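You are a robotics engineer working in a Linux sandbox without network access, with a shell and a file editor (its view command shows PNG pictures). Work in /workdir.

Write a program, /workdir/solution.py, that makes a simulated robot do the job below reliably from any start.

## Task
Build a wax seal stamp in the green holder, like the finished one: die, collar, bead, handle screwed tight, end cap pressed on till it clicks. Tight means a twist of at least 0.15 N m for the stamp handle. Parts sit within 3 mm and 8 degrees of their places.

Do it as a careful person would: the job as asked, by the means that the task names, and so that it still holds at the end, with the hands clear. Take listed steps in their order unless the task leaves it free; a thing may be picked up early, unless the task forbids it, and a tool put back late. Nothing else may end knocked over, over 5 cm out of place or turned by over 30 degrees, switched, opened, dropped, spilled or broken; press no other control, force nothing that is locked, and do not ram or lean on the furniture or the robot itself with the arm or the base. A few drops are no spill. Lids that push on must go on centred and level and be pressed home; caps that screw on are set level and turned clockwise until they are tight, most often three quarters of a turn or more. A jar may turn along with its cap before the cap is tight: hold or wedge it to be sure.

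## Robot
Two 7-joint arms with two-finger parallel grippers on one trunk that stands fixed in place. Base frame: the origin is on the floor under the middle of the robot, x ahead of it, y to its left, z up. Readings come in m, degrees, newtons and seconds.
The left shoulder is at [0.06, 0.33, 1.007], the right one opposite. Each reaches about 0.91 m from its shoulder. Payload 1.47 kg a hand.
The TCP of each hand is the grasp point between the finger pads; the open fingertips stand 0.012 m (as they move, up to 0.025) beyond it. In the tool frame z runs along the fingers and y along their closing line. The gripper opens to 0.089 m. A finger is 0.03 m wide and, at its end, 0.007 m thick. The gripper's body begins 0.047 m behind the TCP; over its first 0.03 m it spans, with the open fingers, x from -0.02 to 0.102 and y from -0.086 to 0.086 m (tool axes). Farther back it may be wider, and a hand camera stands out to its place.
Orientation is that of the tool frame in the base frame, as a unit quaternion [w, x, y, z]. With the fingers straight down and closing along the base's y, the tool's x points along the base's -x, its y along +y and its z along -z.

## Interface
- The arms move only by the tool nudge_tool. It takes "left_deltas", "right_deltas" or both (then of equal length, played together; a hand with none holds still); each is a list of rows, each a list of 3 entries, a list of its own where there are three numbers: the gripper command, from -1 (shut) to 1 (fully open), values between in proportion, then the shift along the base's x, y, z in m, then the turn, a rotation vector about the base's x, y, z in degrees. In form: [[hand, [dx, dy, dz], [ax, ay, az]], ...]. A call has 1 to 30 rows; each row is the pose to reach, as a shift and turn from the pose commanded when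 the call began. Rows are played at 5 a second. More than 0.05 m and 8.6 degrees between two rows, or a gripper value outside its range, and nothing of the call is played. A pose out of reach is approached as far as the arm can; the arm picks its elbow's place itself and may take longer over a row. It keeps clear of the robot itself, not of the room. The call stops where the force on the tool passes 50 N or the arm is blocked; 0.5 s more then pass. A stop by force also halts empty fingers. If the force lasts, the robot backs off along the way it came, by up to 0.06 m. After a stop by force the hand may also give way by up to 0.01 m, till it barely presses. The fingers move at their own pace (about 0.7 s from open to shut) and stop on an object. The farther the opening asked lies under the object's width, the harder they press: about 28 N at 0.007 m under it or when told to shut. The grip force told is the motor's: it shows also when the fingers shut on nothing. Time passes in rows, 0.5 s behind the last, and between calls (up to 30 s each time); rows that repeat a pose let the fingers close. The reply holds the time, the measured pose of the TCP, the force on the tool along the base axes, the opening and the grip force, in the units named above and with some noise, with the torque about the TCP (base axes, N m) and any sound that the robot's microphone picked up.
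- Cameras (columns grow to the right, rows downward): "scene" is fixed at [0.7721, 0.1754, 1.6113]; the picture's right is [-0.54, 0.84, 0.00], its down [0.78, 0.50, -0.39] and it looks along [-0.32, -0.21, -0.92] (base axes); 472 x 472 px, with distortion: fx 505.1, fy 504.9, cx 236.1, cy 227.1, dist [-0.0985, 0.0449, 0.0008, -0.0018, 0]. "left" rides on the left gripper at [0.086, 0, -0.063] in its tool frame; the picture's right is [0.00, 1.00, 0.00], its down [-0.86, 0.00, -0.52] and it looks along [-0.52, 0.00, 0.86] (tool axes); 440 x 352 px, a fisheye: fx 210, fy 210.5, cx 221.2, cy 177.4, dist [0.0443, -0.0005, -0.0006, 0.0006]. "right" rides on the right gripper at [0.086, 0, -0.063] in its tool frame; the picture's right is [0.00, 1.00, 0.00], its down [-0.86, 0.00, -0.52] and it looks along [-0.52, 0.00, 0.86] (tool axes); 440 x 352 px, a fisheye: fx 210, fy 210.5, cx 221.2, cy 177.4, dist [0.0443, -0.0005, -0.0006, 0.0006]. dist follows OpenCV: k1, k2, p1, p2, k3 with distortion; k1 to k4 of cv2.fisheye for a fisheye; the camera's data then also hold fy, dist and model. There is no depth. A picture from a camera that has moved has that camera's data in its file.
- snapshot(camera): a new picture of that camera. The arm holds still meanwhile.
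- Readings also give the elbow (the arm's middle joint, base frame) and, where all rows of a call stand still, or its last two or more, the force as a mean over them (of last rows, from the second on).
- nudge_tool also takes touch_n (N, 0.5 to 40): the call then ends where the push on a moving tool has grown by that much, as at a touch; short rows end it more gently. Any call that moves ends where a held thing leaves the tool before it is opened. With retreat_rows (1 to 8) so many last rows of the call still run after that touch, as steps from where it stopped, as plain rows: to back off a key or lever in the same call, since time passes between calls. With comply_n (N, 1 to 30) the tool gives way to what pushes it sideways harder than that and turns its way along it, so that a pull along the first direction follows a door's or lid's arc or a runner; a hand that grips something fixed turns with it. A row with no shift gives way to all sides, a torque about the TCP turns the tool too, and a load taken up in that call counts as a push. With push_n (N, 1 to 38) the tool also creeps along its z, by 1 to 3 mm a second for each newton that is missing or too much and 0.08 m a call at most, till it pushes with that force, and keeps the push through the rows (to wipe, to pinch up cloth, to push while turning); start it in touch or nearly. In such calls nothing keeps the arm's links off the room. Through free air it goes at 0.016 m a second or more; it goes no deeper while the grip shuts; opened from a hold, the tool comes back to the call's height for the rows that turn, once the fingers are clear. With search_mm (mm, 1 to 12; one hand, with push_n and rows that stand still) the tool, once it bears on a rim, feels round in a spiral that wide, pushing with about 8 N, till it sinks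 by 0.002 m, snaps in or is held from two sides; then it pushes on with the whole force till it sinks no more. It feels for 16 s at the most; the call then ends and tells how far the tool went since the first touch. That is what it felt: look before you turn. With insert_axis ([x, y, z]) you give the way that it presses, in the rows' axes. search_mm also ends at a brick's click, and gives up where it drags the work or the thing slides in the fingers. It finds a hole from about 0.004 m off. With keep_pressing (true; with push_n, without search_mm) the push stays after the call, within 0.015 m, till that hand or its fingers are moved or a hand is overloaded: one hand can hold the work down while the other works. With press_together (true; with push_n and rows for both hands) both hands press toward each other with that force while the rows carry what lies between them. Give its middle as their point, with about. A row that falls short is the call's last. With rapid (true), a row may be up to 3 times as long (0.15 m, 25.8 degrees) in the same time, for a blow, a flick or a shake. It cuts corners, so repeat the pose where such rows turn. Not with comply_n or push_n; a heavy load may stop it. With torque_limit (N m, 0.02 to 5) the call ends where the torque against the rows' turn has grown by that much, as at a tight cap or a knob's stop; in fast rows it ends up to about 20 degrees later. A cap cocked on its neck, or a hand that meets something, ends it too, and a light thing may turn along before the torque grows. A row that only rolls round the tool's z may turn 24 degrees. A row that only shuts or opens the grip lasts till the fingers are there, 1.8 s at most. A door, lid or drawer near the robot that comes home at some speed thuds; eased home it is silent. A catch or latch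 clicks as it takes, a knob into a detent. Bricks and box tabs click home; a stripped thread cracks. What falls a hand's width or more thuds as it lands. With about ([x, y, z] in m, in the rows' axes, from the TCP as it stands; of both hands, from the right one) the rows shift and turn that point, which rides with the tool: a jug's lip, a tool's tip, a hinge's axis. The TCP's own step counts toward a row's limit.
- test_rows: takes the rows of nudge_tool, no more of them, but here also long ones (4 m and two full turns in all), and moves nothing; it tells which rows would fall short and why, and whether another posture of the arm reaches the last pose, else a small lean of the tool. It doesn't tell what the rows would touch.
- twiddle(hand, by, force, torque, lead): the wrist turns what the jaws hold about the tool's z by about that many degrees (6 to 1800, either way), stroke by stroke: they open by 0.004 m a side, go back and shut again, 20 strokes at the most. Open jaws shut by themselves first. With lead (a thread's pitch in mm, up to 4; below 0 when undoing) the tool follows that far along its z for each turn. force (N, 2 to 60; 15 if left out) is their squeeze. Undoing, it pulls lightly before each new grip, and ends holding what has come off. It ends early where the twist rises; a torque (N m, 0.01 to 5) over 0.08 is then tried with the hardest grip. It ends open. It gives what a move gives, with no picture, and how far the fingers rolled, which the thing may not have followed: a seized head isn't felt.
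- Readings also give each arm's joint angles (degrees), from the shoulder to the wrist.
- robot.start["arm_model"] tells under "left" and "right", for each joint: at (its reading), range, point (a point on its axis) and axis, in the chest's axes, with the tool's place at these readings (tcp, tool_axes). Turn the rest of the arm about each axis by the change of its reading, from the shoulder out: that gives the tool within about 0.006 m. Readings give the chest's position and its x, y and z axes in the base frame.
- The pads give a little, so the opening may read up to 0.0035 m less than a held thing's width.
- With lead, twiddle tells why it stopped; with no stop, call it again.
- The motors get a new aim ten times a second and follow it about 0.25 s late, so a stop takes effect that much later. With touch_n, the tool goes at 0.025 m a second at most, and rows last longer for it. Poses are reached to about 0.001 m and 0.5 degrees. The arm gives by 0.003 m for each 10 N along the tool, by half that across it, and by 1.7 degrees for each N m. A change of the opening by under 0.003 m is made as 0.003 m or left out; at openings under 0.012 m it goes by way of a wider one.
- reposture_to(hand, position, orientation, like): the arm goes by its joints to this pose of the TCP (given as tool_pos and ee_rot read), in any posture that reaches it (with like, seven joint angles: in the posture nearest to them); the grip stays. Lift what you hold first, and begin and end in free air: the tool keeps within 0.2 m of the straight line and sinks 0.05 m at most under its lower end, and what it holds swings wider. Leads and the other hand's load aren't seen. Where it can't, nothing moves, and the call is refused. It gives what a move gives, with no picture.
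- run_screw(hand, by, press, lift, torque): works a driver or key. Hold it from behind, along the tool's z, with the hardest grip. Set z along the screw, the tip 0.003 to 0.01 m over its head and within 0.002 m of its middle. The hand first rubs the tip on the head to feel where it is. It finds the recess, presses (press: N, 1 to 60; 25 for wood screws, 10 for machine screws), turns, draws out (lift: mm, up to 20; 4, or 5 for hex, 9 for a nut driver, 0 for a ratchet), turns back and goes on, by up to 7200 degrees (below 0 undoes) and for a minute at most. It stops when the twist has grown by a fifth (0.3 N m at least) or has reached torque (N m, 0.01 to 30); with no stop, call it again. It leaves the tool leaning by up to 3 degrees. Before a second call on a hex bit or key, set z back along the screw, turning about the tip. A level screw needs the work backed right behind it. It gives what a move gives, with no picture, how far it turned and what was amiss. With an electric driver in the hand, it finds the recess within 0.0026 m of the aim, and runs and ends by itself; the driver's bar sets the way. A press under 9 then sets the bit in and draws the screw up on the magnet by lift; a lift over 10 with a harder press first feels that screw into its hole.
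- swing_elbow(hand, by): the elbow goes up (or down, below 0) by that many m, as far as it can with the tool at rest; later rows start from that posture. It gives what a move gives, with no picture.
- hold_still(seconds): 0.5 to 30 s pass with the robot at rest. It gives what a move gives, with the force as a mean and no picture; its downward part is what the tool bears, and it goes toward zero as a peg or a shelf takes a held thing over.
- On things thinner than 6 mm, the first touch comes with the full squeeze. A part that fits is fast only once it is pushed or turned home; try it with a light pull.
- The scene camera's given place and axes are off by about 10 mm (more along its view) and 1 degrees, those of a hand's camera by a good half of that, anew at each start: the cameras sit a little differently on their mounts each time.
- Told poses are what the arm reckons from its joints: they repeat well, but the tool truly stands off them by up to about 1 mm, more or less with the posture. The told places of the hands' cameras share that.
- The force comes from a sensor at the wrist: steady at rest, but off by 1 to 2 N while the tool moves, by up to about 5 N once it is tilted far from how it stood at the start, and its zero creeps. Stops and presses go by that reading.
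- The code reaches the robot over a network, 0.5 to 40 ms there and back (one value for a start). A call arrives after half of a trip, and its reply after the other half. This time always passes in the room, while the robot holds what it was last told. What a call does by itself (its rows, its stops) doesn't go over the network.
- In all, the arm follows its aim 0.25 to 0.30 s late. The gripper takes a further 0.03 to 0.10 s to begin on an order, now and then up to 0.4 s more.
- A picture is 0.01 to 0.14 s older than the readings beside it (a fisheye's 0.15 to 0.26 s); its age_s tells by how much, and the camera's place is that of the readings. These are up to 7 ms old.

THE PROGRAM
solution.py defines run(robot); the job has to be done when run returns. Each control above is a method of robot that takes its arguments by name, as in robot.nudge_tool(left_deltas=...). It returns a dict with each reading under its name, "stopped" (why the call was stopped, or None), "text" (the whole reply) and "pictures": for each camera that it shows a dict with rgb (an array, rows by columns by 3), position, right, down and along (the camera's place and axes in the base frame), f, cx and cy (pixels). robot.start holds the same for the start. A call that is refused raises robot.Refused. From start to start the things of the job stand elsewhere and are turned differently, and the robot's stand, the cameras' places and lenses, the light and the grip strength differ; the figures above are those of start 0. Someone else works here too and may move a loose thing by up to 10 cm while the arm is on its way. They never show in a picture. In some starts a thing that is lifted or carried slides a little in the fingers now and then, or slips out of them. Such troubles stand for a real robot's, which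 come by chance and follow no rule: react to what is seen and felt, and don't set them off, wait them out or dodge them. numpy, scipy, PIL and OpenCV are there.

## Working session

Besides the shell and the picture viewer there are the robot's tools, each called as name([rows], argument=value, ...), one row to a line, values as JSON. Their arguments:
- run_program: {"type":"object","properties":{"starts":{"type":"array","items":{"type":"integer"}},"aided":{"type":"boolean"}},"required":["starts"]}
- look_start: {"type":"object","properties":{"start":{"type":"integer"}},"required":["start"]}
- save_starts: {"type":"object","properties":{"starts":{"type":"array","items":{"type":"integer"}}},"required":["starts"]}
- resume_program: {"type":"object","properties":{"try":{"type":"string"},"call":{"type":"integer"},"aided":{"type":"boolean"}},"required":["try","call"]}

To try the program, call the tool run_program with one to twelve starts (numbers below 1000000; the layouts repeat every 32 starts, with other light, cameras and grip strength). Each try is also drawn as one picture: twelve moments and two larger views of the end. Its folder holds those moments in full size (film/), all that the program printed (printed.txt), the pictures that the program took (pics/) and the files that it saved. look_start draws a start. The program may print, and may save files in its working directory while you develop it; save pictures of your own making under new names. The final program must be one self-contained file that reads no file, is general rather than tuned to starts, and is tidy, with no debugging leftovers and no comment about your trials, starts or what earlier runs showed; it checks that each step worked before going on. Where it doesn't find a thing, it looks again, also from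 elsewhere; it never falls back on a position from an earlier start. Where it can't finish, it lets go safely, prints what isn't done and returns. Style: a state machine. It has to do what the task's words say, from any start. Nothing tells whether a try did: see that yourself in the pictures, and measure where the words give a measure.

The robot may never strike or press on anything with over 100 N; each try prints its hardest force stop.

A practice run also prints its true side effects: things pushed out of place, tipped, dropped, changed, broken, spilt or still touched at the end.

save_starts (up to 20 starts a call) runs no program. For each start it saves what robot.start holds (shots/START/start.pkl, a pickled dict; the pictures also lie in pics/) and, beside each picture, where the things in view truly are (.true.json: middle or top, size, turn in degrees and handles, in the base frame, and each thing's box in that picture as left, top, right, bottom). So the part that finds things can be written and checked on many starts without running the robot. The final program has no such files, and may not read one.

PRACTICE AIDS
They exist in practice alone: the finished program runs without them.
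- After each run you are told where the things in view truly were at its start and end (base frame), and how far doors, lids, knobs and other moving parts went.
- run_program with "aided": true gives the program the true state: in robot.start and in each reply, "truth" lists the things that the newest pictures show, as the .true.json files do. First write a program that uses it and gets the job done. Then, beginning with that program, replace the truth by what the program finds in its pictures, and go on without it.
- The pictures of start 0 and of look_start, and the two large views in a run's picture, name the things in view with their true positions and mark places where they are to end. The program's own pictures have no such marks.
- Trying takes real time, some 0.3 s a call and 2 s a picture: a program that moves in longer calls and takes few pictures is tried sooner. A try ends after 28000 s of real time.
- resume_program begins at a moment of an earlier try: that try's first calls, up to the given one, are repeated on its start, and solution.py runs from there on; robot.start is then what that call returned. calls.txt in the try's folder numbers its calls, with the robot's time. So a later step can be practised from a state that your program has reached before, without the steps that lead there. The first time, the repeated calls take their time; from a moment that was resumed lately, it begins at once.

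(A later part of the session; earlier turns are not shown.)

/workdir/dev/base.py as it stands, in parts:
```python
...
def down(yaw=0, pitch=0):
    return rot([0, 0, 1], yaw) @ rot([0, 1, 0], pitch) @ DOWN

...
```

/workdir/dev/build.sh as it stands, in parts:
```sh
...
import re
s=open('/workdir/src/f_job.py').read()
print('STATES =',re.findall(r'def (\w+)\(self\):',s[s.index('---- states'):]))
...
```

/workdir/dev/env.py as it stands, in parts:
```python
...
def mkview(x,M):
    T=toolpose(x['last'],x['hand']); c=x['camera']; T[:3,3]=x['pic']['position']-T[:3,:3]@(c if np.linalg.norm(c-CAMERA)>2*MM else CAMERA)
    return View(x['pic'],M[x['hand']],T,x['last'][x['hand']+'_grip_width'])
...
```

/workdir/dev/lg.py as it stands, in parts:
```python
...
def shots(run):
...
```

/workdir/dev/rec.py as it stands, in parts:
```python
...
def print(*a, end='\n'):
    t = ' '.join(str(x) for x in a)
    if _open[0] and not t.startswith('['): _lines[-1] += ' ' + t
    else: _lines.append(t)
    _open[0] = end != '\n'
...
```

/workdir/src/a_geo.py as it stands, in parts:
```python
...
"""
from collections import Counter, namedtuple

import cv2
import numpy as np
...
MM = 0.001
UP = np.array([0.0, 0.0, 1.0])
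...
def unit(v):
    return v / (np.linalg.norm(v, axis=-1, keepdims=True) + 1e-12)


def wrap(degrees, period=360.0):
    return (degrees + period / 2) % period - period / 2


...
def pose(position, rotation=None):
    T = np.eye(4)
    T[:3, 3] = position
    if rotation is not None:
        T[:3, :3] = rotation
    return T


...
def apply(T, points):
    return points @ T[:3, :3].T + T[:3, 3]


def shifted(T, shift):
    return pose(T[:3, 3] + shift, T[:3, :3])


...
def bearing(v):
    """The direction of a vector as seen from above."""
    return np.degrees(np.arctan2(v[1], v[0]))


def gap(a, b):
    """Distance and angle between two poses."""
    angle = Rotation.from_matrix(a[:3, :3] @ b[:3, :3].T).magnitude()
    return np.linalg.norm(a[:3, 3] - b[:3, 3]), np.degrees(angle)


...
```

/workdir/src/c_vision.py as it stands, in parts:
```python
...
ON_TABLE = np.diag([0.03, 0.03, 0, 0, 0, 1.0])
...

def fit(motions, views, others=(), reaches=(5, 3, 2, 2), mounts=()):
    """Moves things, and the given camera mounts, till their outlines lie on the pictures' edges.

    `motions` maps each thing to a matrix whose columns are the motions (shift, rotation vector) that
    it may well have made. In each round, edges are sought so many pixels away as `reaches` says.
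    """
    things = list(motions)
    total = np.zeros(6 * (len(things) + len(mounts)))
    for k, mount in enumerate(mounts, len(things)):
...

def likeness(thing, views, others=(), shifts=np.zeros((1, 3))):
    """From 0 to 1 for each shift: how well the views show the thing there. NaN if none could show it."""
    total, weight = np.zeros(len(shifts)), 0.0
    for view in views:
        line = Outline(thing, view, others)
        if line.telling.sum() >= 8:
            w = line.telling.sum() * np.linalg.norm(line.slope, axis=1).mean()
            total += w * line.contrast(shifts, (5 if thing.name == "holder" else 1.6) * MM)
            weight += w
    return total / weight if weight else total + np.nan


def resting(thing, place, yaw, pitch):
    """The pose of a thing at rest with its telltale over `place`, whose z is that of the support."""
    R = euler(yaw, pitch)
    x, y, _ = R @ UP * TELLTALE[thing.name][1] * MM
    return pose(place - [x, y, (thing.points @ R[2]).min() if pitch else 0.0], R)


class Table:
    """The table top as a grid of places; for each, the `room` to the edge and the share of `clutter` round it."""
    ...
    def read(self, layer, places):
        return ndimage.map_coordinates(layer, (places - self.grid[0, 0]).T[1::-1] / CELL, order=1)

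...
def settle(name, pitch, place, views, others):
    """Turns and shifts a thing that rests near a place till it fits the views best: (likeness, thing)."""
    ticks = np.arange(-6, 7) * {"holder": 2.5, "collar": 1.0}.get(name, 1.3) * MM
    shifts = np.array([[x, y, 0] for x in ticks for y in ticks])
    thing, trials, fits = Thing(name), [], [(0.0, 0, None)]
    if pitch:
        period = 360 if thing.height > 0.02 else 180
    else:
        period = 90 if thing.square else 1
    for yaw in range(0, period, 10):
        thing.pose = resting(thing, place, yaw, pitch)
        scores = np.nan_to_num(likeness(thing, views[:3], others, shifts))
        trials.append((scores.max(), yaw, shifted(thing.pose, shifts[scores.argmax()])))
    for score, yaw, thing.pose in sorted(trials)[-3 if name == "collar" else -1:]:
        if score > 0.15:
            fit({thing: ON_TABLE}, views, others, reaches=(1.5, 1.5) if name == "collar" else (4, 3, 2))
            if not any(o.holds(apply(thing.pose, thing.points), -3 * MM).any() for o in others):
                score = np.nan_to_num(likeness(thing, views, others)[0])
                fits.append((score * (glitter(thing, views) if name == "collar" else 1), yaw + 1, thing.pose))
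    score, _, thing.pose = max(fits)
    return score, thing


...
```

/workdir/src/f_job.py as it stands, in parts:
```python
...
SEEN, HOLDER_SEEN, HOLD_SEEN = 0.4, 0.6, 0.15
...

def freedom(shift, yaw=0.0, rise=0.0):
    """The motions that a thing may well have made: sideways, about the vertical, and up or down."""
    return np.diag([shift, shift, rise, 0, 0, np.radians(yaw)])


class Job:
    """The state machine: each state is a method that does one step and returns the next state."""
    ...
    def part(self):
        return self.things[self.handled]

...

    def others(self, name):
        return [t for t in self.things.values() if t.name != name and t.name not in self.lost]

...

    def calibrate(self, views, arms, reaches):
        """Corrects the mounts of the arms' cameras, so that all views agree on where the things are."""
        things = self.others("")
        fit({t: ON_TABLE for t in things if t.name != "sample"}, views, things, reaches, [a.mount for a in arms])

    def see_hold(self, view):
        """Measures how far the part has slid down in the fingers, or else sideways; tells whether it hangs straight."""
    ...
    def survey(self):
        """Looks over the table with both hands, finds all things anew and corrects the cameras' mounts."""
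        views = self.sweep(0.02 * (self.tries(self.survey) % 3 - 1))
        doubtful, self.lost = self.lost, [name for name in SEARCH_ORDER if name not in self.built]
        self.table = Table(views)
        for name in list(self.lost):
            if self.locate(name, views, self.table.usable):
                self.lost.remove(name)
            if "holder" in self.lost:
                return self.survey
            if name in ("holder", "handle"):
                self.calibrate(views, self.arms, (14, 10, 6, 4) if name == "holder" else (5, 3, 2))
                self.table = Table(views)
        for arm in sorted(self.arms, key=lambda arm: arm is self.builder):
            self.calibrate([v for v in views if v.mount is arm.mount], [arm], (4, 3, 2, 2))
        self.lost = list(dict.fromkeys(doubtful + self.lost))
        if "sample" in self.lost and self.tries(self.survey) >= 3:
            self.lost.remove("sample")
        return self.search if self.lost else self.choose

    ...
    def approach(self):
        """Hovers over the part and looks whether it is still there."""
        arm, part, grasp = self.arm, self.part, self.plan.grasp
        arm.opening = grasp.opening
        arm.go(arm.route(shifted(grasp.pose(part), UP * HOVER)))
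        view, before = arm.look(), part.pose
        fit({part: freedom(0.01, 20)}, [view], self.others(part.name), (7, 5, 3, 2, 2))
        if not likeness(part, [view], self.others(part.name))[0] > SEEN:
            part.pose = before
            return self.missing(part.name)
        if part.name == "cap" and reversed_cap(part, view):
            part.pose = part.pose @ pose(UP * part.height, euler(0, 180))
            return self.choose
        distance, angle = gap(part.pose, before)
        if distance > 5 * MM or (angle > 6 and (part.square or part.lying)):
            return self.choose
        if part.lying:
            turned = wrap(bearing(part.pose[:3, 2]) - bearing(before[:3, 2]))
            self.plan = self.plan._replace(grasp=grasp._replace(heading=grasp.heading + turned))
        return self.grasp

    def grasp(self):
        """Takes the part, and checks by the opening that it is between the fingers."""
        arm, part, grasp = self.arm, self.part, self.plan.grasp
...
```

```bash
cd /workdir && python3 - <<'E'
def sub(f,a,b):
    f='src/'+f; s=open(f).read(); assert s.count(a)==1,(f,a,s.count(a)); open(f,'w').write(s.replace(a,b))
sub('a_geo.py','from collections import Counter, namedtuple\n','from collections import Counter, namedtuple\nfrom copy import copy\n')
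sub('c_vision.py','''def resting(thing, place, yaw, pitch):
''','''def lattice(step, count):
    """Level shifts, up to `count` steps each way."""
    ticks = np.arange(-count, count + 1) * step
    return np.array([[x, y, 0] for x in ticks for y in ticks])


def track(thing, view, others):
    """Follows a thing that may rest a few mm from where it was thought to. Returns its likeness there."""
    shifts = lattice(0.7 * MM, 10)
    thing.pose = shifted(thing.pose, shifts[np.nan_to_num(likeness(thing, [view], others, shifts)).argmax()])
    fit({thing: freedom(2 * MM, 0 if thing.lying else 20)}, [view], others, (3, 2, 2))
    return likeness(thing, [view], others)[0]


def resting(thing, place, yaw, pitch):
''')
sub('c_vision.py','''    ticks = np.arange(-6, 7) * {"holder": 2.5, "collar": 1.0}.get(name, 1.3) * MM
    shifts = np.array([[x, y, 0] for x in ticks for y in ticks])
''','''    shifts = lattice({"holder": 2.5, "collar": 1.0}.get(name, 1.3) * MM, 6)
''')
F='''def freedom(shift, yaw=0.0, rise=0.0):
    """The motions that a thing may well have made: sideways, about the vertical, and up or down."""
    return np.diag([shift, shift, rise, 0, 0, np.radians(yaw)])


'''
sub('f_job.py',F,'')
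sub('c_vision.py','def fit(motions,',F+'def fit(motions,')
sub('f_job.py','''    def calibrate(self, views, arms, reaches):
        """Corrects the mounts of the arms' cameras, so that all views agree on where the things are."""
        things = self.others("")
        fit({t: ON_TABLE for t in things if t.name != "sample"}, views, things, reaches, [a.mount for a in arms])

''','')
sub('c_vision.py','''def likeness(thing, views,''','''def calibrate(things, views, mounts, reaches):
    """Moves the things and corrects the cameras' mounts, so that all views agree."""
    fit({thing: ON_TABLE for thing in things if thing.name != "sample"}, views, things, reaches, mounts)


def likeness(thing, views,''')
sub('f_job.py','''                self.calibrate(views, self.arms, (14, 10, 6, 4) if name == "holder" else (5, 3, 2))
                self.table = Table(views)
        for arm in sorted(self.arms, key=lambda arm: arm is self.builder):
            self.calibrate([v for v in views if v.mount is arm.mount], [arm], (4, 3, 2, 2))
''','''                calibrate(self.others(), views, mounts, (14, 10, 6, 4) if name == "holder" else (5, 3, 2))
                self.table = Table(views)
        for mount in mounts:
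            calibrate([copy(t) for t in self.others()], [v for v in views if v.mount is mount], [mount], (4, 3, 2, 2))
        calibrate(self.others(), views, [], (3, 2))
''')
sub('f_job.py','''        self.table = Table(views)
        for name in list(self.lost):''','''        self.table, mounts = Table(views), [arm.mount for arm in self.arms]
        for name in list(self.lost):''')
s=open('src/f_job.py').read().replace('self.others("")','self.others()').replace('''    def others(self, name):
''','''    def others(self, name=None):
        """The things whose places are known, but for the named one."""
'''); open('src/f_job.py','w').write(s)
sub('f_job.py','''        fit({part: freedom(0.01, 20)}, [view], self.others(part.name), (7, 5, 3, 2, 2))
        if not likeness(part, [view], self.others(part.name))[0] > SEEN:
''','''        if not track(part, view, self.others(part.name)) > SEEN:
''')
sub('f_job.py','''        distance, angle = gap(part.pose, before)
        if distance > 5 * MM or (angle > 6 and (part.square or part.lying)):
            return self.choose
        if part.lying:
            turned = wrap(bearing(part.pose[:3, 2]) - bearing(before[:3, 2]))
            self.plan = self.plan._replace(grasp=grasp._replace(heading=grasp.heading + turned))
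        return self.grasp
''','''        if part.lying:
            # One view along its axis shows how far it has rolled, but not how near it is.
            across = unit(np.cross(before[:3, 2], UP))
            part.pose = shifted(before, across * (across @ (part.pose - before)[:3, 3]))
        distance, angle = gap(part.pose, before)
        return self.choose if distance > 5 * MM or (part.square and angle > 6) else self.grasp
''')
E
awk 'length>120{print FILENAME":"FNR": "length}' src/*.py
cd dev && cat > q5.py <<'E'
import sys,glob,os,collections
from env import *
exec(open('/workdir/src/f_job.py').read())
from multiprocessing import Pool
H={'die':.0245,'collar':.006,'bead':.0065,'handle':.029,'cap':.006,'holder':0.013,'sample':0.05}
def one(run):
    log=pickle.load(open(f'/workdir/runs/{run}/log.pkl','rb'))
    class R: start=log[0][2]
    job=Job(R); S=shots(run); M={a.name:a.mount for a in job.arms}
    V=[mkview(x,M) for x in S[:10]]
    job.sweep=lambda shift=0:V
    job.survey(); J=log[S[10]['i']][2]['job']; T=S[9]['truth']
    e=lambda n,P: np.linalg.norm((apply(P,UP*H[n])-T[n]['centre'])[:2])/MM
    return run,{n:(e(n,J['things'][n]) if n in J['things'] else np.nan,e(n,job.things[n].pose) if n in job.things else 999) for n in H if n in T}
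if __name__=='__main__':
    runs=[os.path.basename(os.path.dirname(f)) for p in sys.argv[1:] for f in sorted(glob.glob(f'/workdir/runs/{p}*/log.pkl'))]
    with Pool(2) as P: A=P.map(one,runs)
    for n in H:
        R=np.array([a[n] for r,a in A if n in a]); print(n,'mean',np.nanmean(R,0),'max',np.nanmax(R,0))
    for r,a in A:
        for n in a:
            if max(a[n])>3.5: print(r,n,np.round(a[n],1))
E
time python3 q5.py 029 030 031 033
```

```text
Still running in the background as job /tmp/bash_jobs.1000/2a21d047450f (pid 8977).
```

```bash
cd /workdir; cat /tmp/bash_jobs.1000/2a21d047450f/stdout | tail -70; cat /tmp/bash_jobs.1000/2a21d047450f/stderr | tail; cat /tmp/bash_jobs.1000/2a21d047450f/rc; wc -l src/*.py; cat dev/build.sh
```

```text
   87 src/a_geo.py
  186 src/b_shapes.py
  362 src/c_vision.py
  165 src/d_arm.py
  257 src/e_plan.py
  476 src/f_job.py
 1533 total
#!/bin/bash
cd /workdir
if [ "$1" = final ]; then cat src/[a-f]_*.py > solution.py; else
(cat src/[a-f]_*.py; python3 - <<'P'
import re
s=open('/workdir/src/f_job.py').read()
print('STATES =',re.findall(r'def (\w+)\(self\):',s[s.index('---- states'):]))
P
cat dev/rec.py
if [ -n "$1" ]; then echo "SAB = '$1'; TOPPLE = '$2'.split()"; cat dev/sab.py; fi) > solution.py; fi
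python3 -c "import ast;ast.parse(open('/workdir/solution.py').read())"cat: /tmp/bash_jobs.1000/2a21d047450f/rc: No such file or directory
```

```bash
cd /workdir; ps aux | grep q5 | head; cat dev/q5.py; cat src/a_geo.py src/b_shapes.py
```

```text
agent     9141  0.0  0.0   4320  2652 ?        S    06:00   0:00 grep q5
import sys,glob,os,collections
from env import *
exec(open('/workdir/src/f_job.py').read())
from multiprocessing import Pool
H={'die':.0245,'collar':.006,'bead':.0065,'handle':.029,'cap':.006,'holder':0.013,'sample':0.05}
def one(run):
    log=pickle.load(open(f'/workdir/runs/{run}/log.pkl','rb'))
    class R: start=log[0][2]
    job=Job(R); S=shots(run); M={a.name:a.mount for a in job.arms}
    V=[mkview(x,M) for x in S[:10]]
    job.sweep=lambda shift=0:V
    job.survey(); J=log[S[10]['i']][2]['job']; T=S[9]['truth']
    e=lambda n,P: np.linalg.norm((apply(P,UP*H[n])-T[n]['centre'])[:2])/MM
    return run,{n:(e(n,J['things'][n]) if n in J['things'] else np.nan,e(n,job.things[n].pose) if n in job.things else 999) for n in H if n in T}
if __name__=='__main__':
    runs=[os.path.basename(os.path.dirname(f)) for p in sys.argv[1:] for f in sorted(glob.glob(f'/workdir/runs/{p}*/log.pkl'))]
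    with Pool(2) as P: A=P.map(one,runs)
    for n in H:
        R=np.array([a[n] for r,a in A if n in a]); print(n,'mean',np.nanmean(R,0),'max',np.nanmax(R,0))
    for r,a in A:
        for n in a:
            if max(a[n])>3.5: print(r,n,np.round(a[n],1))
"""Builds a wax seal stamp in the green holder: die, collar, bead, handle and end cap.

The hand cameras find each thing by fitting the outline of its shape to their pictures. A planner picks
the arm, the grasp and a low way to the holder. A state machine (Job) takes the parts one by one and
checks each step by sight and touch. Lengths are in m and angles in degrees, unless noted.
"""
from collections import Counter, namedtuple
from copy import copy

import cv2
import numpy as np
from scipy import ndimage
from scipy.spatial.transform import Rotation

MM = 0.001
UP = np.array([0.0, 0.0, 1.0])
TABLE = 0.76


# ---------------------------------------------------------------- geometry

def unit(v):
    return v / (np.linalg.norm(v, axis=-1, keepdims=True) + 1e-12)


def wrap(degrees, period=360.0):
    return (degrees + period / 2) % period - period / 2


def turn(rotvec):
    return Rotation.from_rotvec(rotvec).as_matrix()


def pose(position, rotation=None):
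    T = np.eye(4)
    T[:3, 3] = position
    if rotation is not None:
        T[:3, :3] = rotation
    return T


def inverse(T):
    return pose(-T[:3, 3] @ T[:3, :3], T[:3, :3].T)


def apply(T, points):
    return points @ T[:3, :3].T + T[:3, 3]


def shifted(T, shift):
    return pose(T[:3, 3] + shift, T[:3, :3])


def euler(yaw, pitch=0.0, roll=0.0):
    return Rotation.from_euler("ZYX", [yaw, pitch, roll], degrees=True).as_matrix()


def hand_rotation(heading, tilt=0.0, lean=0.0):
    """Fingers down, camera toward `heading`; `tilt` swings them toward the camera, `lean` sideways."""
    return euler(heading, -tilt, 180.0 + lean)


def hand_angles(T):
    """Heading, tilt and lean of a tool pose."""
    yaw, pitch, roll = Rotation.from_matrix(T[:3, :3]).as_euler("ZYX", degrees=True)
    return np.array([yaw, -pitch, wrap(roll - 180.0)])


def bearing(v):
    """The direction of a vector as seen from above."""
    return np.degrees(np.arctan2(v[1], v[0]))


def gap(a, b):
    """Distance and angle between two poses."""
    angle = Rotation.from_matrix(a[:3, :3] @ b[:3, :3].T).magnitude()
    return np.linalg.norm(a[:3, 3] - b[:3, 3]), np.degrees(angle)


def between(a, b, step):
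    """Even steps from pose a to pose b, each at most `step` and 7 degrees; a itself is left out."""
    distance, angle = gap(a, b)
    count = int(max(distance / step, angle / 7)) + 1
    swing = Rotation.from_matrix(b[:3, :3] @ a[:3, :3].T).as_rotvec()
    shares = np.arange(1, count + 1) / count
    return [pose(a[:3, 3] * (1 - s) + b[:3, 3] * s, turn(swing * s) @ a[:3, :3]) for s in shares]


# ---------------------------------------------------------------- shapes
# An outline is an array with one row per point: place (3), tangent (3), outward normal (3) and
# kind of edge: a crease between two seen faces, a rim against what lies behind, or the mouth of a bore.

CREASE, RIM, BORE = 0, 1, 2


class Block:
    """A square block on the z axis, with or without a square pocket. Sizes in mm."""

    def __init__(self, colour, half, low, high, pocket=0.0):
        self.colour = colour
        self.half = np.array([half, half, (high - low) / 2]) * MM
        self.middle = UP * (high + low) / 2 * MM
        self.pocket = pocket * MM

    def holds(self, points, margin=0.0):
        """Which points lie inside the body."""
        d = np.abs(points - self.middle)
        inside = (d < self.half + margin).all(-1)
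        if self.pocket:
            inside &= d[..., :2].max(-1) > self.pocket - margin
        return inside

    def outline(self, eye):
        """The edges that face the eye."""
        rows, axes, eye = [], np.eye(3), eye - self.middle

        def line(through, along, reach, normal, kind):
            for t in np.linspace(-reach, reach, int(reach / (2 * MM)) + 2):
                rows.append(np.r_[self.middle + through + t * along, along, normal, kind])

        for a in range(3):
            b, c = (a + 1) % 3, (a + 2) % 3
            for sb, sc in ((1, 1), (1, -1), (-1, 1), (-1, -1)):
                sees_b, sees_c = sb * eye[b] > self.half[b], sc * eye[c] > self.half[c]
                normal = sb * axes[b] + sc * axes[c]
                if sees_b or sees_c:
                    line(normal * self.half, axes[a], self.half[a] - 2 * MM, normal, sees_b != sees_c)
        for a, side in ((0, 1), (0, -1), (1, 1), (1, -1)) if self.pocket else ():
            line(side * self.pocket * axes[1 - a] + self.half * UP, axes[a], self.pocket - 2 * MM, UP, CREASE)
        return np.array(rows)

    def surface(self):
        ticks = [np.linspace(-h, h, int(h / (4 * MM)) + 2) for h in self.half]
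        return np.stack(np.meshgrid(*ticks), -1).reshape(-1, 3) + self.middle


class Lathe:
    """A turned body on the z axis, from (radius, height) pairs in mm, with or without a bore."""

    def __init__(self, colour, profile, bore=0.0):
        self.colour = colour
        self.profile = np.array(profile, float) * MM
        self.bore = bore * MM

    def radius(self, height):
        return np.interp(height, self.profile[:, 1], self.profile[:, 0])

    def holds(self, points, margin=0.0):
        """Which points lie inside the body."""
        r, z = np.hypot(points[..., 0], points[..., 1]), points[..., 2]
        level = (z > self.profile[0, 1] - margin) & (z < self.profile[-1, 1] + margin)
        return level & (r < self.radius(z) + margin)

    @staticmethod
    def rows(place, angle, tangent, normal, kind):
        """Outline rows from vectors given as (radial, round, up) at each angle."""
        c, s = np.cos(angle), np.sin(angle)
        columns = [k for v in (place, tangent, normal) for k in (v[0] * c - v[1] * s, v[0] * s + v[1] * c, v[2])]
        return np.stack(np.broadcast_arrays(*columns, kind), -1).reshape(-1, 10)

    def outline(self, eye):
        """The rims and creases that face the eye, the two flanks and the mouth of the bore."""
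        p = np.vstack([[0, self.profile[0, 1]], self.profile, [0, self.profile[-1, 1]]])
        step = np.diff(p, axis=0)
        normal = unit(np.c_[step[:, 1], -step[:, 0]])
        away, toward = np.hypot(eye[0], eye[1]), np.arctan2(eye[1], eye[0])
        limit = normal[:, 0] * p[:-1, 0] - normal[:, 1] * (eye[2] - p[:-1, 1])
        angle = np.linspace(0, 2 * np.pi, 40, endpoint=False)
        facing = normal[:, :1] * away * np.cos(angle) > limit[:, None]
        parts = []
        for j in range(1, len(step)):
            before, after = normal[j - 1], normal[j]
            if before[0] * after[1] > before[1] * after[0]:
                rim = facing[j - 1] != facing[j]
                keep = rim | (facing[j] & (before @ after < 0.3))
                mean = before + after
                parts.append(self.rows((p[j, 0], 0, p[j, 1]), angle[keep] + toward, (0, 1, 0),
                                       (mean[0], 0, mean[1]), rim[keep]))
        for j in np.flatnonzero(normal[:, 0] * away > np.abs(limit)):
            count = max(1, int(np.linalg.norm(step[j]) / (1.5 * MM)))
            q = p[j] + step[j] * ((np.arange(count) + 0.5) / count)[:, None]
            sides = toward + np.array([[-1], [1]]) * np.arccos(limit[j] / (normal[j, 0] * away))
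            parts.append(self.rows((q[:, 0], 0, q[:, 1]), sides, (-normal[j, 1], 0, normal[j, 0]),
                                   (normal[j, 0], 0, normal[j, 1]), RIM))
        for height, side in ((p[0, 1], -1), (p[-1, 1], 1)) if self.bore else ():
            if side * (eye[2] - height) > 0:
                parts.append(self.rows((self.bore, 0, height), angle, (0, 1, 0), (-1, 0, 0), BORE))
        return np.vstack(parts)

    def surface(self):
        low, high = self.profile[[0, -1], 1]
        z = np.linspace(low, high, int((high - low) / (5 * MM)) + 2)[:, None]
        angle = np.linspace(0, 2 * np.pi, 12, endpoint=False)
        return self.rows((self.radius(z), 0, z), angle, UP, UP, 0)[:, :3]


SOLIDS = {
    "holder": [Block("green", 42.2, 3, 21), Block("green", 23.3, 21, 26.4, pocket=13.3)],
    "die": [Block("polished", 12.1, 0, 12.6), Lathe("polished", [(3.7, 12.6), (3.7, 47.7), (2.8, 48.7)])],
    "collar": [Lathe("steel", [(10.5, 0), (10.5, 1.8), (9.4, 2.9), (9.4, 9.2), (10.5, 10.3), (10.5, 12.1)], 3.9)],
    "bead": [Lathe("blue", [(8, 0), (11, 1.7), (12.3, 4.2), (12.8, 6.8), (12.5, 9.2), (11.3, 11.4), (8, 13.1)], 3.9)],
    "handle": [Lathe("brown", [(10.4, 0), (10.4, 4.4), (9.6, 5.4), (9.6, 11.2), (10.7, 12.7), (10.7, 15), (7.8, 17),
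                               (7.6, 19.5), (8.5, 26.3), (10.3, 30.2), (13.2, 34), (15.4, 37.5), (15.8, 42),
                               (15.6, 49), (14.9, 52)]),
               Lathe("brown", [(5.5, 52), (5.5, 58)])],
    "cap": [Lathe("brass", [(13.1, 0), (13.1, 8.8), (11.9, 10.4)])],
}
ORDER = ["die", "collar", "bead", "handle", "cap"]
# The height of each part's foot above the table in the finished stamp.
SEAT = {"die": 22 * MM, "collar": 34.6 * MM, "bead": 46.8 * MM, "handle": 60 * MM, "cap": 112 * MM}


class Thing:
    """A rigid thing and where it is: a single part, or a stamp that is stacked from `parts`."""

    def __init__(self, name, where=None, parts=ORDER):
        self.name, self.pose = name, where
        if name in SOLIDS:
            self.solids = [(s, 0.0) for s in SOLIDS[name]]
        else:
            self.solids = [(s, SEAT[part] - SEAT["die"]) for part in parts for s in SOLIDS[part]]
        self.points = np.vstack([s.surface() + UP * z for s, z in self.solids])
        self.height = self.points[:, 2].max()
        self.square = isinstance(self.solids[0][0], Block)

    @property
    def upright(self):
        return self.pose[2, 2] > 0.9

    @property
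    def inverted(self):
        return self.pose[2, 2] < -0.9

    @property
    def lying(self):
        return not (self.upright or self.inverted)

    @property
    def middle(self):
        return apply(self.pose, UP * self.height / 2)

    def holds(self, points, margin=0.0):
        local = apply(inverse(self.pose), points)
        return np.any([s.holds(local - UP * z, margin) for s, z in self.solids], 0)

    def outline(self, eye):
        """The outline in the base frame, and each point's colour."""
        eye = apply(inverse(self.pose), eye)
        parts = [s.outline(eye - UP * z) + np.r_[0, 0, z, np.zeros(7)] for s, z in self.solids]
        colours = np.concatenate([[s.colour] * len(p) for (s, _), p in zip(self.solids, parts)])
        rows = np.vstack(parts)
        rows[:, :9] = (rows[:, :9].reshape(-1, 3) @ self.pose[:3, :3].T).reshape(-1, 9)
        rows[:, :3] += self.pose[:3, 3]
        return rows, colours


def fingertip(opening):
    """How far the fingertips stand beyond the TCP."""
    return np.interp(opening, [0.032, 0.045, 0.06, 0.089], [0.0248, 0.0232, 0.021, 0.012])


def gripper_boxes(opening):
    """Low and high corners of boxes round the hand, in the tool frame; the fingers come first."""
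    y, tip = opening / 2 / MM, fingertip(opening) / MM
    sided = [((-16, y, tip - 13), (16, y + 7, tip)), ((-16, y, tip - 45), (16, y + 15, tip - 13)),
             ((-20, y, -62), (20, y + 30, tip - 38)), ((-20, 0, -75), (20, y + 43, tip - 52))]
    boxes = [box for low, high in sided
             for box in ((low, high), ((low[0], -high[1], low[2]), (high[0], -low[1], high[2])))]
    boxes += [((-22, -55, -80), (22, 55, -47)), ((-38, -55, -190), (38, 55, -70)),
              ((-62, -30, -130), (0, 30, -86)), ((0, -20, -110), (120, 20, -58)),
              ((-120, -120, -320), (120, 120, -190))]
    return np.array(boxes).transpose(1, 0, 2) * MM
```

```bash
cd /workdir; cat src/c_vision.py
```

```text
# ---------------------------------------------------------------- vision

def ramp(x, low, high):
    """Rises from 0 at `low` to 1 at `high`."""
    return np.clip((x - low) / (high - low), 0, 1)


class View:
    """One picture of a hand camera. `mount` is that camera's correction, shared by all its views."""

    def __init__(self, picture, mount, tool, opening):
        u, _, vt = np.linalg.svd(np.array([picture["right"], picture["down"], picture["along"]], float).T)
        self.told = pose(picture["position"], u @ vt)
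        self.mount, self.tool, self.opening = mount, tool, opening
        self.focal = np.array([picture["f"], picture["fy"]])
        self.centre = np.array([picture["cx"], picture["cy"]])
        self.lens = np.r_[picture["dist"][3::-1], 1.0]
        self.rgb = np.asarray(picture["rgb"], np.float32)
        self.light, self.colours = self.classify()

    @property
    def camera(self):
        return self.told @ pose(self.mount[:3], turn(self.mount[3:]))

    def project(self, points):
        """The pixels at which points of the base frame show."""
        q = apply(inverse(self.camera), points)
        r = np.hypot(q[..., 0], q[..., 1]) + 1e-12
        angle = np.arctan2(r, q[..., 2])
        return q[..., :2] * (angle * np.polyval(self.lens, angle ** 2) / r)[..., None] * self.focal + self.centre

    @staticmethod
    def sample(image, uv, how=cv2.INTER_LINEAR):
        grid = uv.reshape(len(uv), -1, 2).astype(np.float32)
        values = cv2.remap(image, grid, None, how, borderMode=cv2.BORDER_REPLICATE)
        return values.reshape(uv.shape[:-1] + image.shape[2:])

    def classify(self):
        """Each pixel's log brightness and how well it fits each material; the commonest grey is taken as white."""
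        log = np.log(cv2.GaussianBlur(self.rgb, (0, 0), 0.6) + 8)
        red, light, blue = log[..., 0] - log[..., 1], log[..., 1].copy(), log[..., 2] - log[..., 1]
        grey = (np.hypot(red, blue) < 0.18) & (self.rgb[..., 1] > 45) & (self.rgb[..., 1] < 220)
        if grey.any():
            red, light, blue = (channel - np.median(channel[grey]) for channel in (red, light, blue))
        busy = cv2.morphologyEx(light, cv2.MORPH_GRADIENT, np.ones((3, 3)))
        tint = ndimage.maximum_filter(np.hypot(red, blue), 3)
        green = ramp(-red - blue, 0.06, 0.16) * ramp(-red, 0.02, 0.08) * ramp(-blue, -0.16, -0.1)
        brass = ramp(-blue - 1.75 * red, 0.03, 0.18) * ramp(red, -0.08, -0.02) * ramp(-blue, 0.15, 0.35)
        return light, {
            "green": green, "brass": brass, "beneath": np.maximum(brass, green),
            "polished": np.max([brass, ramp(-blue, 0.4, 0.6), ramp(self.rgb[..., 1], 220, 240)], 0),
            "blue": ramp(blue - red, 0.2, 0.5) * ramp(blue, 0.08, 0.16),
            "brown": ramp(red, 0.12, 0.25) * ramp(1.4 * red + blue, -0.03, 0.08),
            "steel": ramp(busy, 0.12, 0.5) * ramp(-tint, -0.4, -0.25),
            "table": ramp(-np.hypot(red, blue), -0.16, -0.1) * ramp(light, -0.7, -0.5) * ramp(-light, -0.45, -0.3)}

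    def shows(self, points, margin=MM):
        """Which points lie in the picture and are not behind the robot's own fingers."""
        uv = self.project(points)
        size = np.array(self.rgb.shape[1::-1])
        framed = ((uv > 4) & (uv < size - [5, 28])).all(-1) & (np.linalg.norm(uv - self.centre, axis=-1) < 228)
        back = inverse(self.tool)
        eye, ends = apply(back, self.camera[:3, 3]), apply(back, points)
        low, high = gripper_boxes(self.opening)[:, :8]
        for corner_a, corner_b in zip(low - margin, high + margin):
            a, b = (corner_a - eye) / (ends - eye + 1e-12), (corner_b - eye) / (ends - eye + 1e-12)
            framed &= np.minimum(a, b).max(-1).clip(0) > np.maximum(a, b).min(-1).clip(None, 1)
        return framed


class Outline:
    """The part of a thing's outline that one view can see, with its course in the picture.

    `slope` tells how many pixels outward each point moves as the thing shifts; `telling` marks the points
    at which the thing's own material ends.
    """

    def __init__(self, thing, view, others=()):
        eye = view.camera[:3, 3]
        rows, colours = thing.outline(eye)
        rows, colours = (a[view.shows(rows[:, :3])] for a in (rows, colours))
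        ray = unit(eye - rows[:, :3])
        march = rows[:, None, :3] + ray[:, None] * np.arange(MM, 0.09, MM)[:, None]
        clear = ~thing.holds(march, -0.3 * MM).any(1)
        for other in others:
            if other is not thing and np.linalg.norm(other.middle - thing.middle) < 0.12:
                clear &= ~other.holds(march, -0.3 * MM if other.name == "holder" else 0.7 * MM).any(1)
        rows, ray, self.colour = rows[clear], ray[clear], colours[clear]
        self.points, kind = rows[:, :3], rows[:, 9]
        self.uv = view.project(self.points)
        self.jacobian = np.stack([view.project(self.points + d) - self.uv for d in np.eye(3) * 1e-5], -1) / 1e-5
        self.along = unit(np.einsum("nij,nj->ni", self.jacobian, rows[:, 3:6]))
        self.across = self.along[:, ::-1] * [1, -1]
        self.slope = np.einsum("ni,nij->nj", self.across, self.jacobian)
        sign = np.where((self.slope * rows[:, 6:9]).sum(1) < 0, -1, 1)[:, None]
        self.across, self.slope = self.across * sign, self.slope * sign
        beside = self.points + unit(self.slope) * 1.5 * MM
        behind = beside[:, None] - ray[:, None] * np.arange(0, 0.06, 2 * MM)[:, None]
        self.outer = (kind == RIM) & ~thing.holds(behind).any(1)
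        self.telling = self.outer | ((self.colour == "steel") & (kind == BORE))
        self.trust = np.where(self.outer | (kind == BORE), 1.0, 0.4)
        self.view = view

    def border(self, inside, outside):
        """How much each point's material ends between two places of the picture (one row of places per point).

        Steel has no colour of its own: what counts for it is a step in brightness that is sharper than a
        shadow's, or the beginning of the brass or green beneath it.
        """
        values, view = np.zeros(inside.shape[:-1]), self.view
        for colour in set(self.colour):
            mine = self.colour == colour
            inner, outer = inside[mine], outside[mine]
            if colour == "steel":
                a, b, c, d = (view.sample(view.light, inner * (1 - s) + outer * s) for s in (0, 1, 1.25, 2.25))
                beneath = view.sample(view.colours["beneath"], outer) - view.sample(view.colours["beneath"], inner)
                values[mine] = np.maximum(ramp(np.abs(a - b) - np.abs(c - d), 0.03, 0.18), beneath)
            else:
                values[mine] = view.sample(view.colours[colour], inner) - view.sample(view.colours[colour], outer)
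        return values

    def contrast(self, shifts, spread):
        """For each shift of the thing: how well the picture shows a border all along its outline."""
        uv = self.uv[:, None] + np.einsum("nij,kj->nki", self.jacobian, shifts)
        pixels = np.where(self.colour == "steel", 1.0, (np.linalg.norm(self.slope, axis=1) * spread).clip(1.5))
        step = (self.across * pixels[:, None])[:, None]
        return self.border(uv - step, uv + step)[self.telling].mean(0)

    def edges(self, reach):
        """For each point: how many pixels outward the nearest fitting edge lies, and its weight."""
        ticks = np.arange(-reach - 2, reach + 2.01, 0.25)
        line = self.uv[:, None] + self.across[:, None] * ticks[:, None]
        rgb = np.mean([self.view.sample(self.view.rgb, line + k * self.along[:, None], cv2.INTER_CUBIC)
                       for k in (-1, 0, 1)], 0)
        strength = np.linalg.norm(rgb[:, 10:-6] - rgb[:, 6:-10], axis=-1)
        leaving = self.border(line[:, :-16], line[:, 16:]).clip(0)
        fitting = np.where(self.telling[:, None], leaving + (0.15 if reach < 4 else 0), 1.0 if reach < 4 else 0)
        ticks, point = ticks[8:-8], np.arange(len(line))
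        best = (np.sqrt(strength) * fitting * np.exp(-0.5 * (ticks / reach) ** 2)).argmax(1)
        near = (best[:, None] + np.arange(-4, 5)).clip(0, len(ticks) - 1)
        peak = strength[point[:, None], near]
        peak = (peak - 0.6 * peak.max(1, keepdims=True)).clip(0) + 1e-9
        weight = ramp(strength[point, best], 4, 20) * fitting[point, best].clip(0, 1) * self.trust
        return (ticks[near] * peak).sum(1) / peak.sum(1), weight


WORK_X, WORK_Y, CELL = (0.40, 0.92), (-0.6, 0.6), 3 * MM
# For each thing: its telltale colour, the height on its axis where that shows, and the size of the patch, in mm.
TELLTALE = {"holder": ("green", 20, 85), "sample": ("brass", 98, 26), "die": ("brass", 8, 25),
            "collar": ("steel", 9, 16), "bead": ("blue", 8, 25), "handle": ("brown", 41, 32), "cap": ("brass", 8, 25)}
# The tilts of its axis at which each thing can come to rest.
PITCHES = {"holder": (0,), "sample": (0,), "die": (0, 90, 104), "collar": (0, 90), "bead": (0, 90), "handle": (82, 0),
           "cap": (0, 90)}
ON_TABLE = np.diag([0.03, 0.03, 0, 0, 0, 1.0])
MOUNT_SPREAD = np.diag([0.006, 0.006, 0.011, 0.012, 0.012, 0.012])


def freedom(shift, yaw=0.0, rise=0.0):
    """The motions that a thing may well have made: sideways, about the vertical, and up or down."""
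    return np.diag([shift, shift, rise, 0, 0, np.radians(yaw)])


def fit(motions, views, others=(), reaches=(5, 3, 2, 2), mounts=()):
    """Moves things, and the given camera mounts, till their outlines lie on the pictures' edges.

    `motions` maps each thing to a matrix whose columns are the motions (shift, rotation vector) that
    it may well have made. In each round, edges are sought so many pixels away as `reaches` says.
    """
    things = list(motions)
    total = np.zeros(6 * (len(things) + len(mounts)))
    for k, mount in enumerate(mounts, len(things)):
        total[6 * k:6 * k + 6] = np.linalg.solve(MOUNT_SPREAD, mount)
    for reach in reaches:
        equations = [np.zeros((0, len(total) + 2))]
        for view in views:
            eye, axes = view.camera[:3, 3], view.camera[:3, :3]
            for i, thing in enumerate(things):
                line = Outline(thing, view, others)
                if not len(line.points):
                    continue
                J = np.zeros((len(line.points), len(total)))
                swing = np.cross(line.points - thing.middle, line.slope)
                J[:, 6 * i:6 * i + 6] = np.c_[line.slope, swing] @ motions[thing]
                swing = np.cross(line.points - eye, line.slope)
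                for k, mount in enumerate(mounts, len(things)):
                    if mount is view.mount:
                        J[:, 6 * k:6 * k + 6] = -np.c_[line.slope @ axes, swing @ axes] @ MOUNT_SPREAD
                equations.append(np.c_[J, np.transpose(line.edges(reach))])
        equations = np.vstack(equations)
        J, miss, weight = equations[:, :-2], equations[:, -2], equations[:, -1]
        step = np.zeros(len(total))
        for scale in np.geomspace(reach, max(0.4, reach / 5), 6):
            w = weight / (1 + ((miss - J @ step) / scale) ** 2)
            step = np.linalg.solve(J.T @ (J * w[:, None]) + np.eye(len(step)), J.T @ (w * miss) - total)
        total += step
        for thing, part in zip(things, step.reshape(-1, 6)):
            motion, middle = motions[thing] @ part, thing.middle
            thing.pose = pose(middle + motion[:3], turn(motion[3:])) @ shifted(thing.pose, -middle)
        for mount, part in zip(mounts, step.reshape(-1, 6)[len(things):]):
            mount += MOUNT_SPREAD @ part


def calibrate(things, views, mounts, reaches):
    """Moves the things and corrects the cameras' mounts, so that all views agree."""
    fit({thing: ON_TABLE for thing in things if thing.name != "sample"}, views, things, reaches, mounts)


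def likeness(thing, views, others=(), shifts=np.zeros((1, 3))):
    """From 0 to 1 for each shift: how well the views show the thing there. NaN if none could show it."""
    total, weight = np.zeros(len(shifts)), 0.0
    for view in views:
        line = Outline(thing, view, others)
        if line.telling.sum() >= 8:
            w = line.telling.sum() * np.linalg.norm(line.slope, axis=1).mean()
            total += w * line.contrast(shifts, (5 if thing.name == "holder" else 1.6) * MM)
            weight += w
    return total / weight if weight else total + np.nan


def lattice(step, count):
    """Level shifts, up to `count` steps each way."""
    ticks = np.arange(-count, count + 1) * step
    return np.array([[x, y, 0] for x in ticks for y in ticks])


def track(thing, view, others):
    """Follows a thing that may rest a few mm from where it was thought to. Returns its likeness there."""
    shifts = lattice(0.7 * MM, 10)
    thing.pose = shifted(thing.pose, shifts[np.nan_to_num(likeness(thing, [view], others, shifts)).argmax()])
    fit({thing: freedom(2 * MM, 0 if thing.lying else 20)}, [view], others, (3, 2, 2))
    return likeness(thing, [view], others)[0]


def resting(thing, place, yaw, pitch):
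    """The pose of a thing at rest with its telltale over `place`, whose z is that of the support."""
    R = euler(yaw, pitch)
    x, y, _ = R @ UP * TELLTALE[thing.name][1] * MM
    return pose(place - [x, y, (thing.points @ R[2]).min() if pitch else 0.0], R)


class Table:
    """The table top as a grid of places; for each, the `room` to the edge and the share of `clutter` round it."""

    def __init__(self, views):
        x, y = np.meshgrid(np.arange(*WORK_X, CELL), np.arange(*WORK_Y, CELL))
        self.grid = np.dstack([x, y, np.full_like(x, TABLE)])
        seen = np.array([v.shows(self.grid, 3 * MM) for v in views])
        bare, green = (sum(v.sample(v.colours[colour], v.project(self.grid)) * s for v, s in zip(views, seen))
                       > 0.55 * seen.sum(0).clip(1) for colour in ("table", "green"))
        top = ndimage.binary_fill_holes(bare | green)
        self.clutter = ndimage.gaussian_filter(1.0 - (bare | green), 0.02 / CELL)
        self.room = self.depth(top)
        self.usable = self.mended(top)
        roomy = self.room[::6, ::6] > 0.035
        self.bare = self.grid[::6, ::6][roomy], self.room[::6, ::6][roomy]

    @staticmethod
    def depth(region):
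        return ndimage.distance_transform_edt(np.pad(region, 1))[1:-1, 1:-1] * CELL

    def mended(self, top):
        """The top with the notches filled in that things leave in it where they stand at its border."""
        beyond_edge = np.maximum.accumulate(top, axis=1)
        notches = ndimage.binary_closing(beyond_edge, np.ones((int(0.2 / CELL), 1))) & ~beyond_edge
        top = ndimage.binary_fill_holes(top | notches)
        return self.depth(ndimage.distance_transform_edt(~top) * CELL < 0.05) > 0.05

    def read(self, layer, places):
        return ndimage.map_coordinates(layer, (places - self.grid[0, 0]).T[1::-1] / CELL, order=1)

    def around(self, place, radius):
        return self.usable & (np.linalg.norm((self.grid - place)[..., :2], axis=-1) < radius)

    def support(self, others):
        """The grid, raised where the holder stands on it."""
        grid = self.grid.copy()
        for holder in (t for t in others if t.name == "holder"):
            for (block, _), margin in zip(holder.solids, (0, 5 * MM)):
                under = np.abs(apply(inverse(holder.pose), grid)[..., :2]).max(-1) < block.half[0] + margin
                grid[under, 2] = TABLE + block.middle[2] + block.half[2]
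        return grid


def candidates(thing, pitch, views, table, others, region):
    """The places in a region of the table where the views agree on the thing's telltale colour."""
    colour, along, size = TELLTALE[thing.name]
    height = apply(resting(thing, UP * 0, 0, pitch), UP * along * MM)[2]
    grid = table.support(others) + UP * height
    total, weight = np.zeros((2,) + grid.shape[:2])
    for view in views:
        ray = view.camera[:3, 3] - grid
        w = view.shows(grid, 3 * MM) * (unit(ray)[..., 2] / np.linalg.norm(ray, axis=-1) * 0.3) ** 2
        total += w * view.sample(view.colours[colour], view.project(grid))
        weight += w
    fused = total / (weight + 0.05)
    response = ndimage.gaussian_filter(fused, size / 12) - ndimage.gaussian_filter(fused, size / 4)
    overhang = ndimage.binary_dilation(region, iterations=8) if thing.name == "handle" else region
    peaks = (response == ndimage.maximum_filter(response, 7)) & (response > 0.05) & overhang
    places = grid[peaks][np.argsort(-response[peaks])]
    return [p - UP * height for p in places if not any(o.holds(p, 3 * MM) for o in others)][:5]


def reversed_cap(cap, view):
    """Whether the view shows the smooth underside where the cap's engraved top should be, or the other way round."""
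    top = (view.camera[:3, 3] - cap.middle) @ cap.pose[:3, 2] > 0
    angle = np.linspace(0, 2 * np.pi, 48)[:, None]
    ring = np.dstack([np.cos(angle), np.sin(angle), 0 * angle]) * np.arange(7.5, 11.1, 0.5)[:, None] * MM
    points = apply(cap.pose, ring + UP * cap.height * top)
    light = view.sample(view.light, view.project(points))
    rough = np.median(np.abs(light - ndimage.uniform_filter(light, (5, 8))))
    return (rough > 0.03) != top


def glitter(thing, views):
    """From 0 to 1: whether the thing's middle is as bright and restless as steel, unlike a shadow or a dark corner."""
    core = apply(thing.pose, thing.points) * 0.5 + thing.middle * 0.5
    busy = np.mean([v.sample(v.colours["steel"], v.project(core)).mean() for v in views])
    light = np.mean([np.percentile(v.sample(v.light, v.project(core)), 80) for v in views])
    return ramp(busy, 0.1, 0.3) * ramp(light, -1.0, -0.6)


def covering(collar, views):
    """From 0 to 1: how much of a seated collar's top face shows neither the brass nor the green beneath it."""
    angle = np.linspace(0, 2 * np.pi, 24)
    ring = apply(collar.pose, np.c_[np.cos(angle), np.sin(angle), 0 * angle] * 7.5 * MM + UP * collar.height)
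    beneath = [v.sample(v.colours["beneath"], v.project(ring))[v.shows(ring)] for v in views]
    return 1 - np.concatenate(beneath + [[1]]).mean()


def settle(name, pitch, place, views, others):
    """Turns and shifts a thing that rests near a place till it fits the views best: (likeness, thing)."""
    shifts = lattice({"holder": 2.5, "collar": 1.0}.get(name, 1.3) * MM, 6)
    thing, trials, fits = Thing(name), [], [(0.0, 0, None)]
    if pitch:
        period = 360 if thing.height > 0.02 else 180
    else:
        period = 90 if thing.square else 1
    for yaw in range(0, period, 10):
        thing.pose = resting(thing, place, yaw, pitch)
        scores = np.nan_to_num(likeness(thing, views[:3], others, shifts))
        trials.append((scores.max(), yaw, shifted(thing.pose, shifts[scores.argmax()])))
    for score, yaw, thing.pose in sorted(trials)[-3 if name == "collar" else -1:]:
        if score > 0.15:
            fit({thing: ON_TABLE}, views, others, reaches=(1.5, 1.5) if name == "collar" else (4, 3, 2))
            if not any(o.holds(apply(thing.pose, thing.points), -3 * MM).any() for o in others):
                score = np.nan_to_num(likeness(thing, views, others)[0])
                fits.append((score * (glitter(thing, views) if name == "collar" else 1), yaw + 1, thing.pose))
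    score, _, thing.pose = max(fits)
    return score, thing


def find(name, views, table, others, region):
    """The poses in which a thing may be at rest in a region of the table, as (likeness, thing)."""
    found = []
    for pitch in PITCHES[name]:
        for place in candidates(Thing(name), pitch, views, table, others, region):
            close = sorted((v for v in views if v.shows(place[None] + UP * 0.01, 8 * MM)[0]),
                           key=lambda v: np.linalg.norm(v.camera[:3, 3] - place))
            if len(close) > 1:
                found.append(settle(name, pitch, place, close[:5], others))
    return [(score, thing) for score, thing in found if score > (0.35 if name == "collar" else 0.22)]
```

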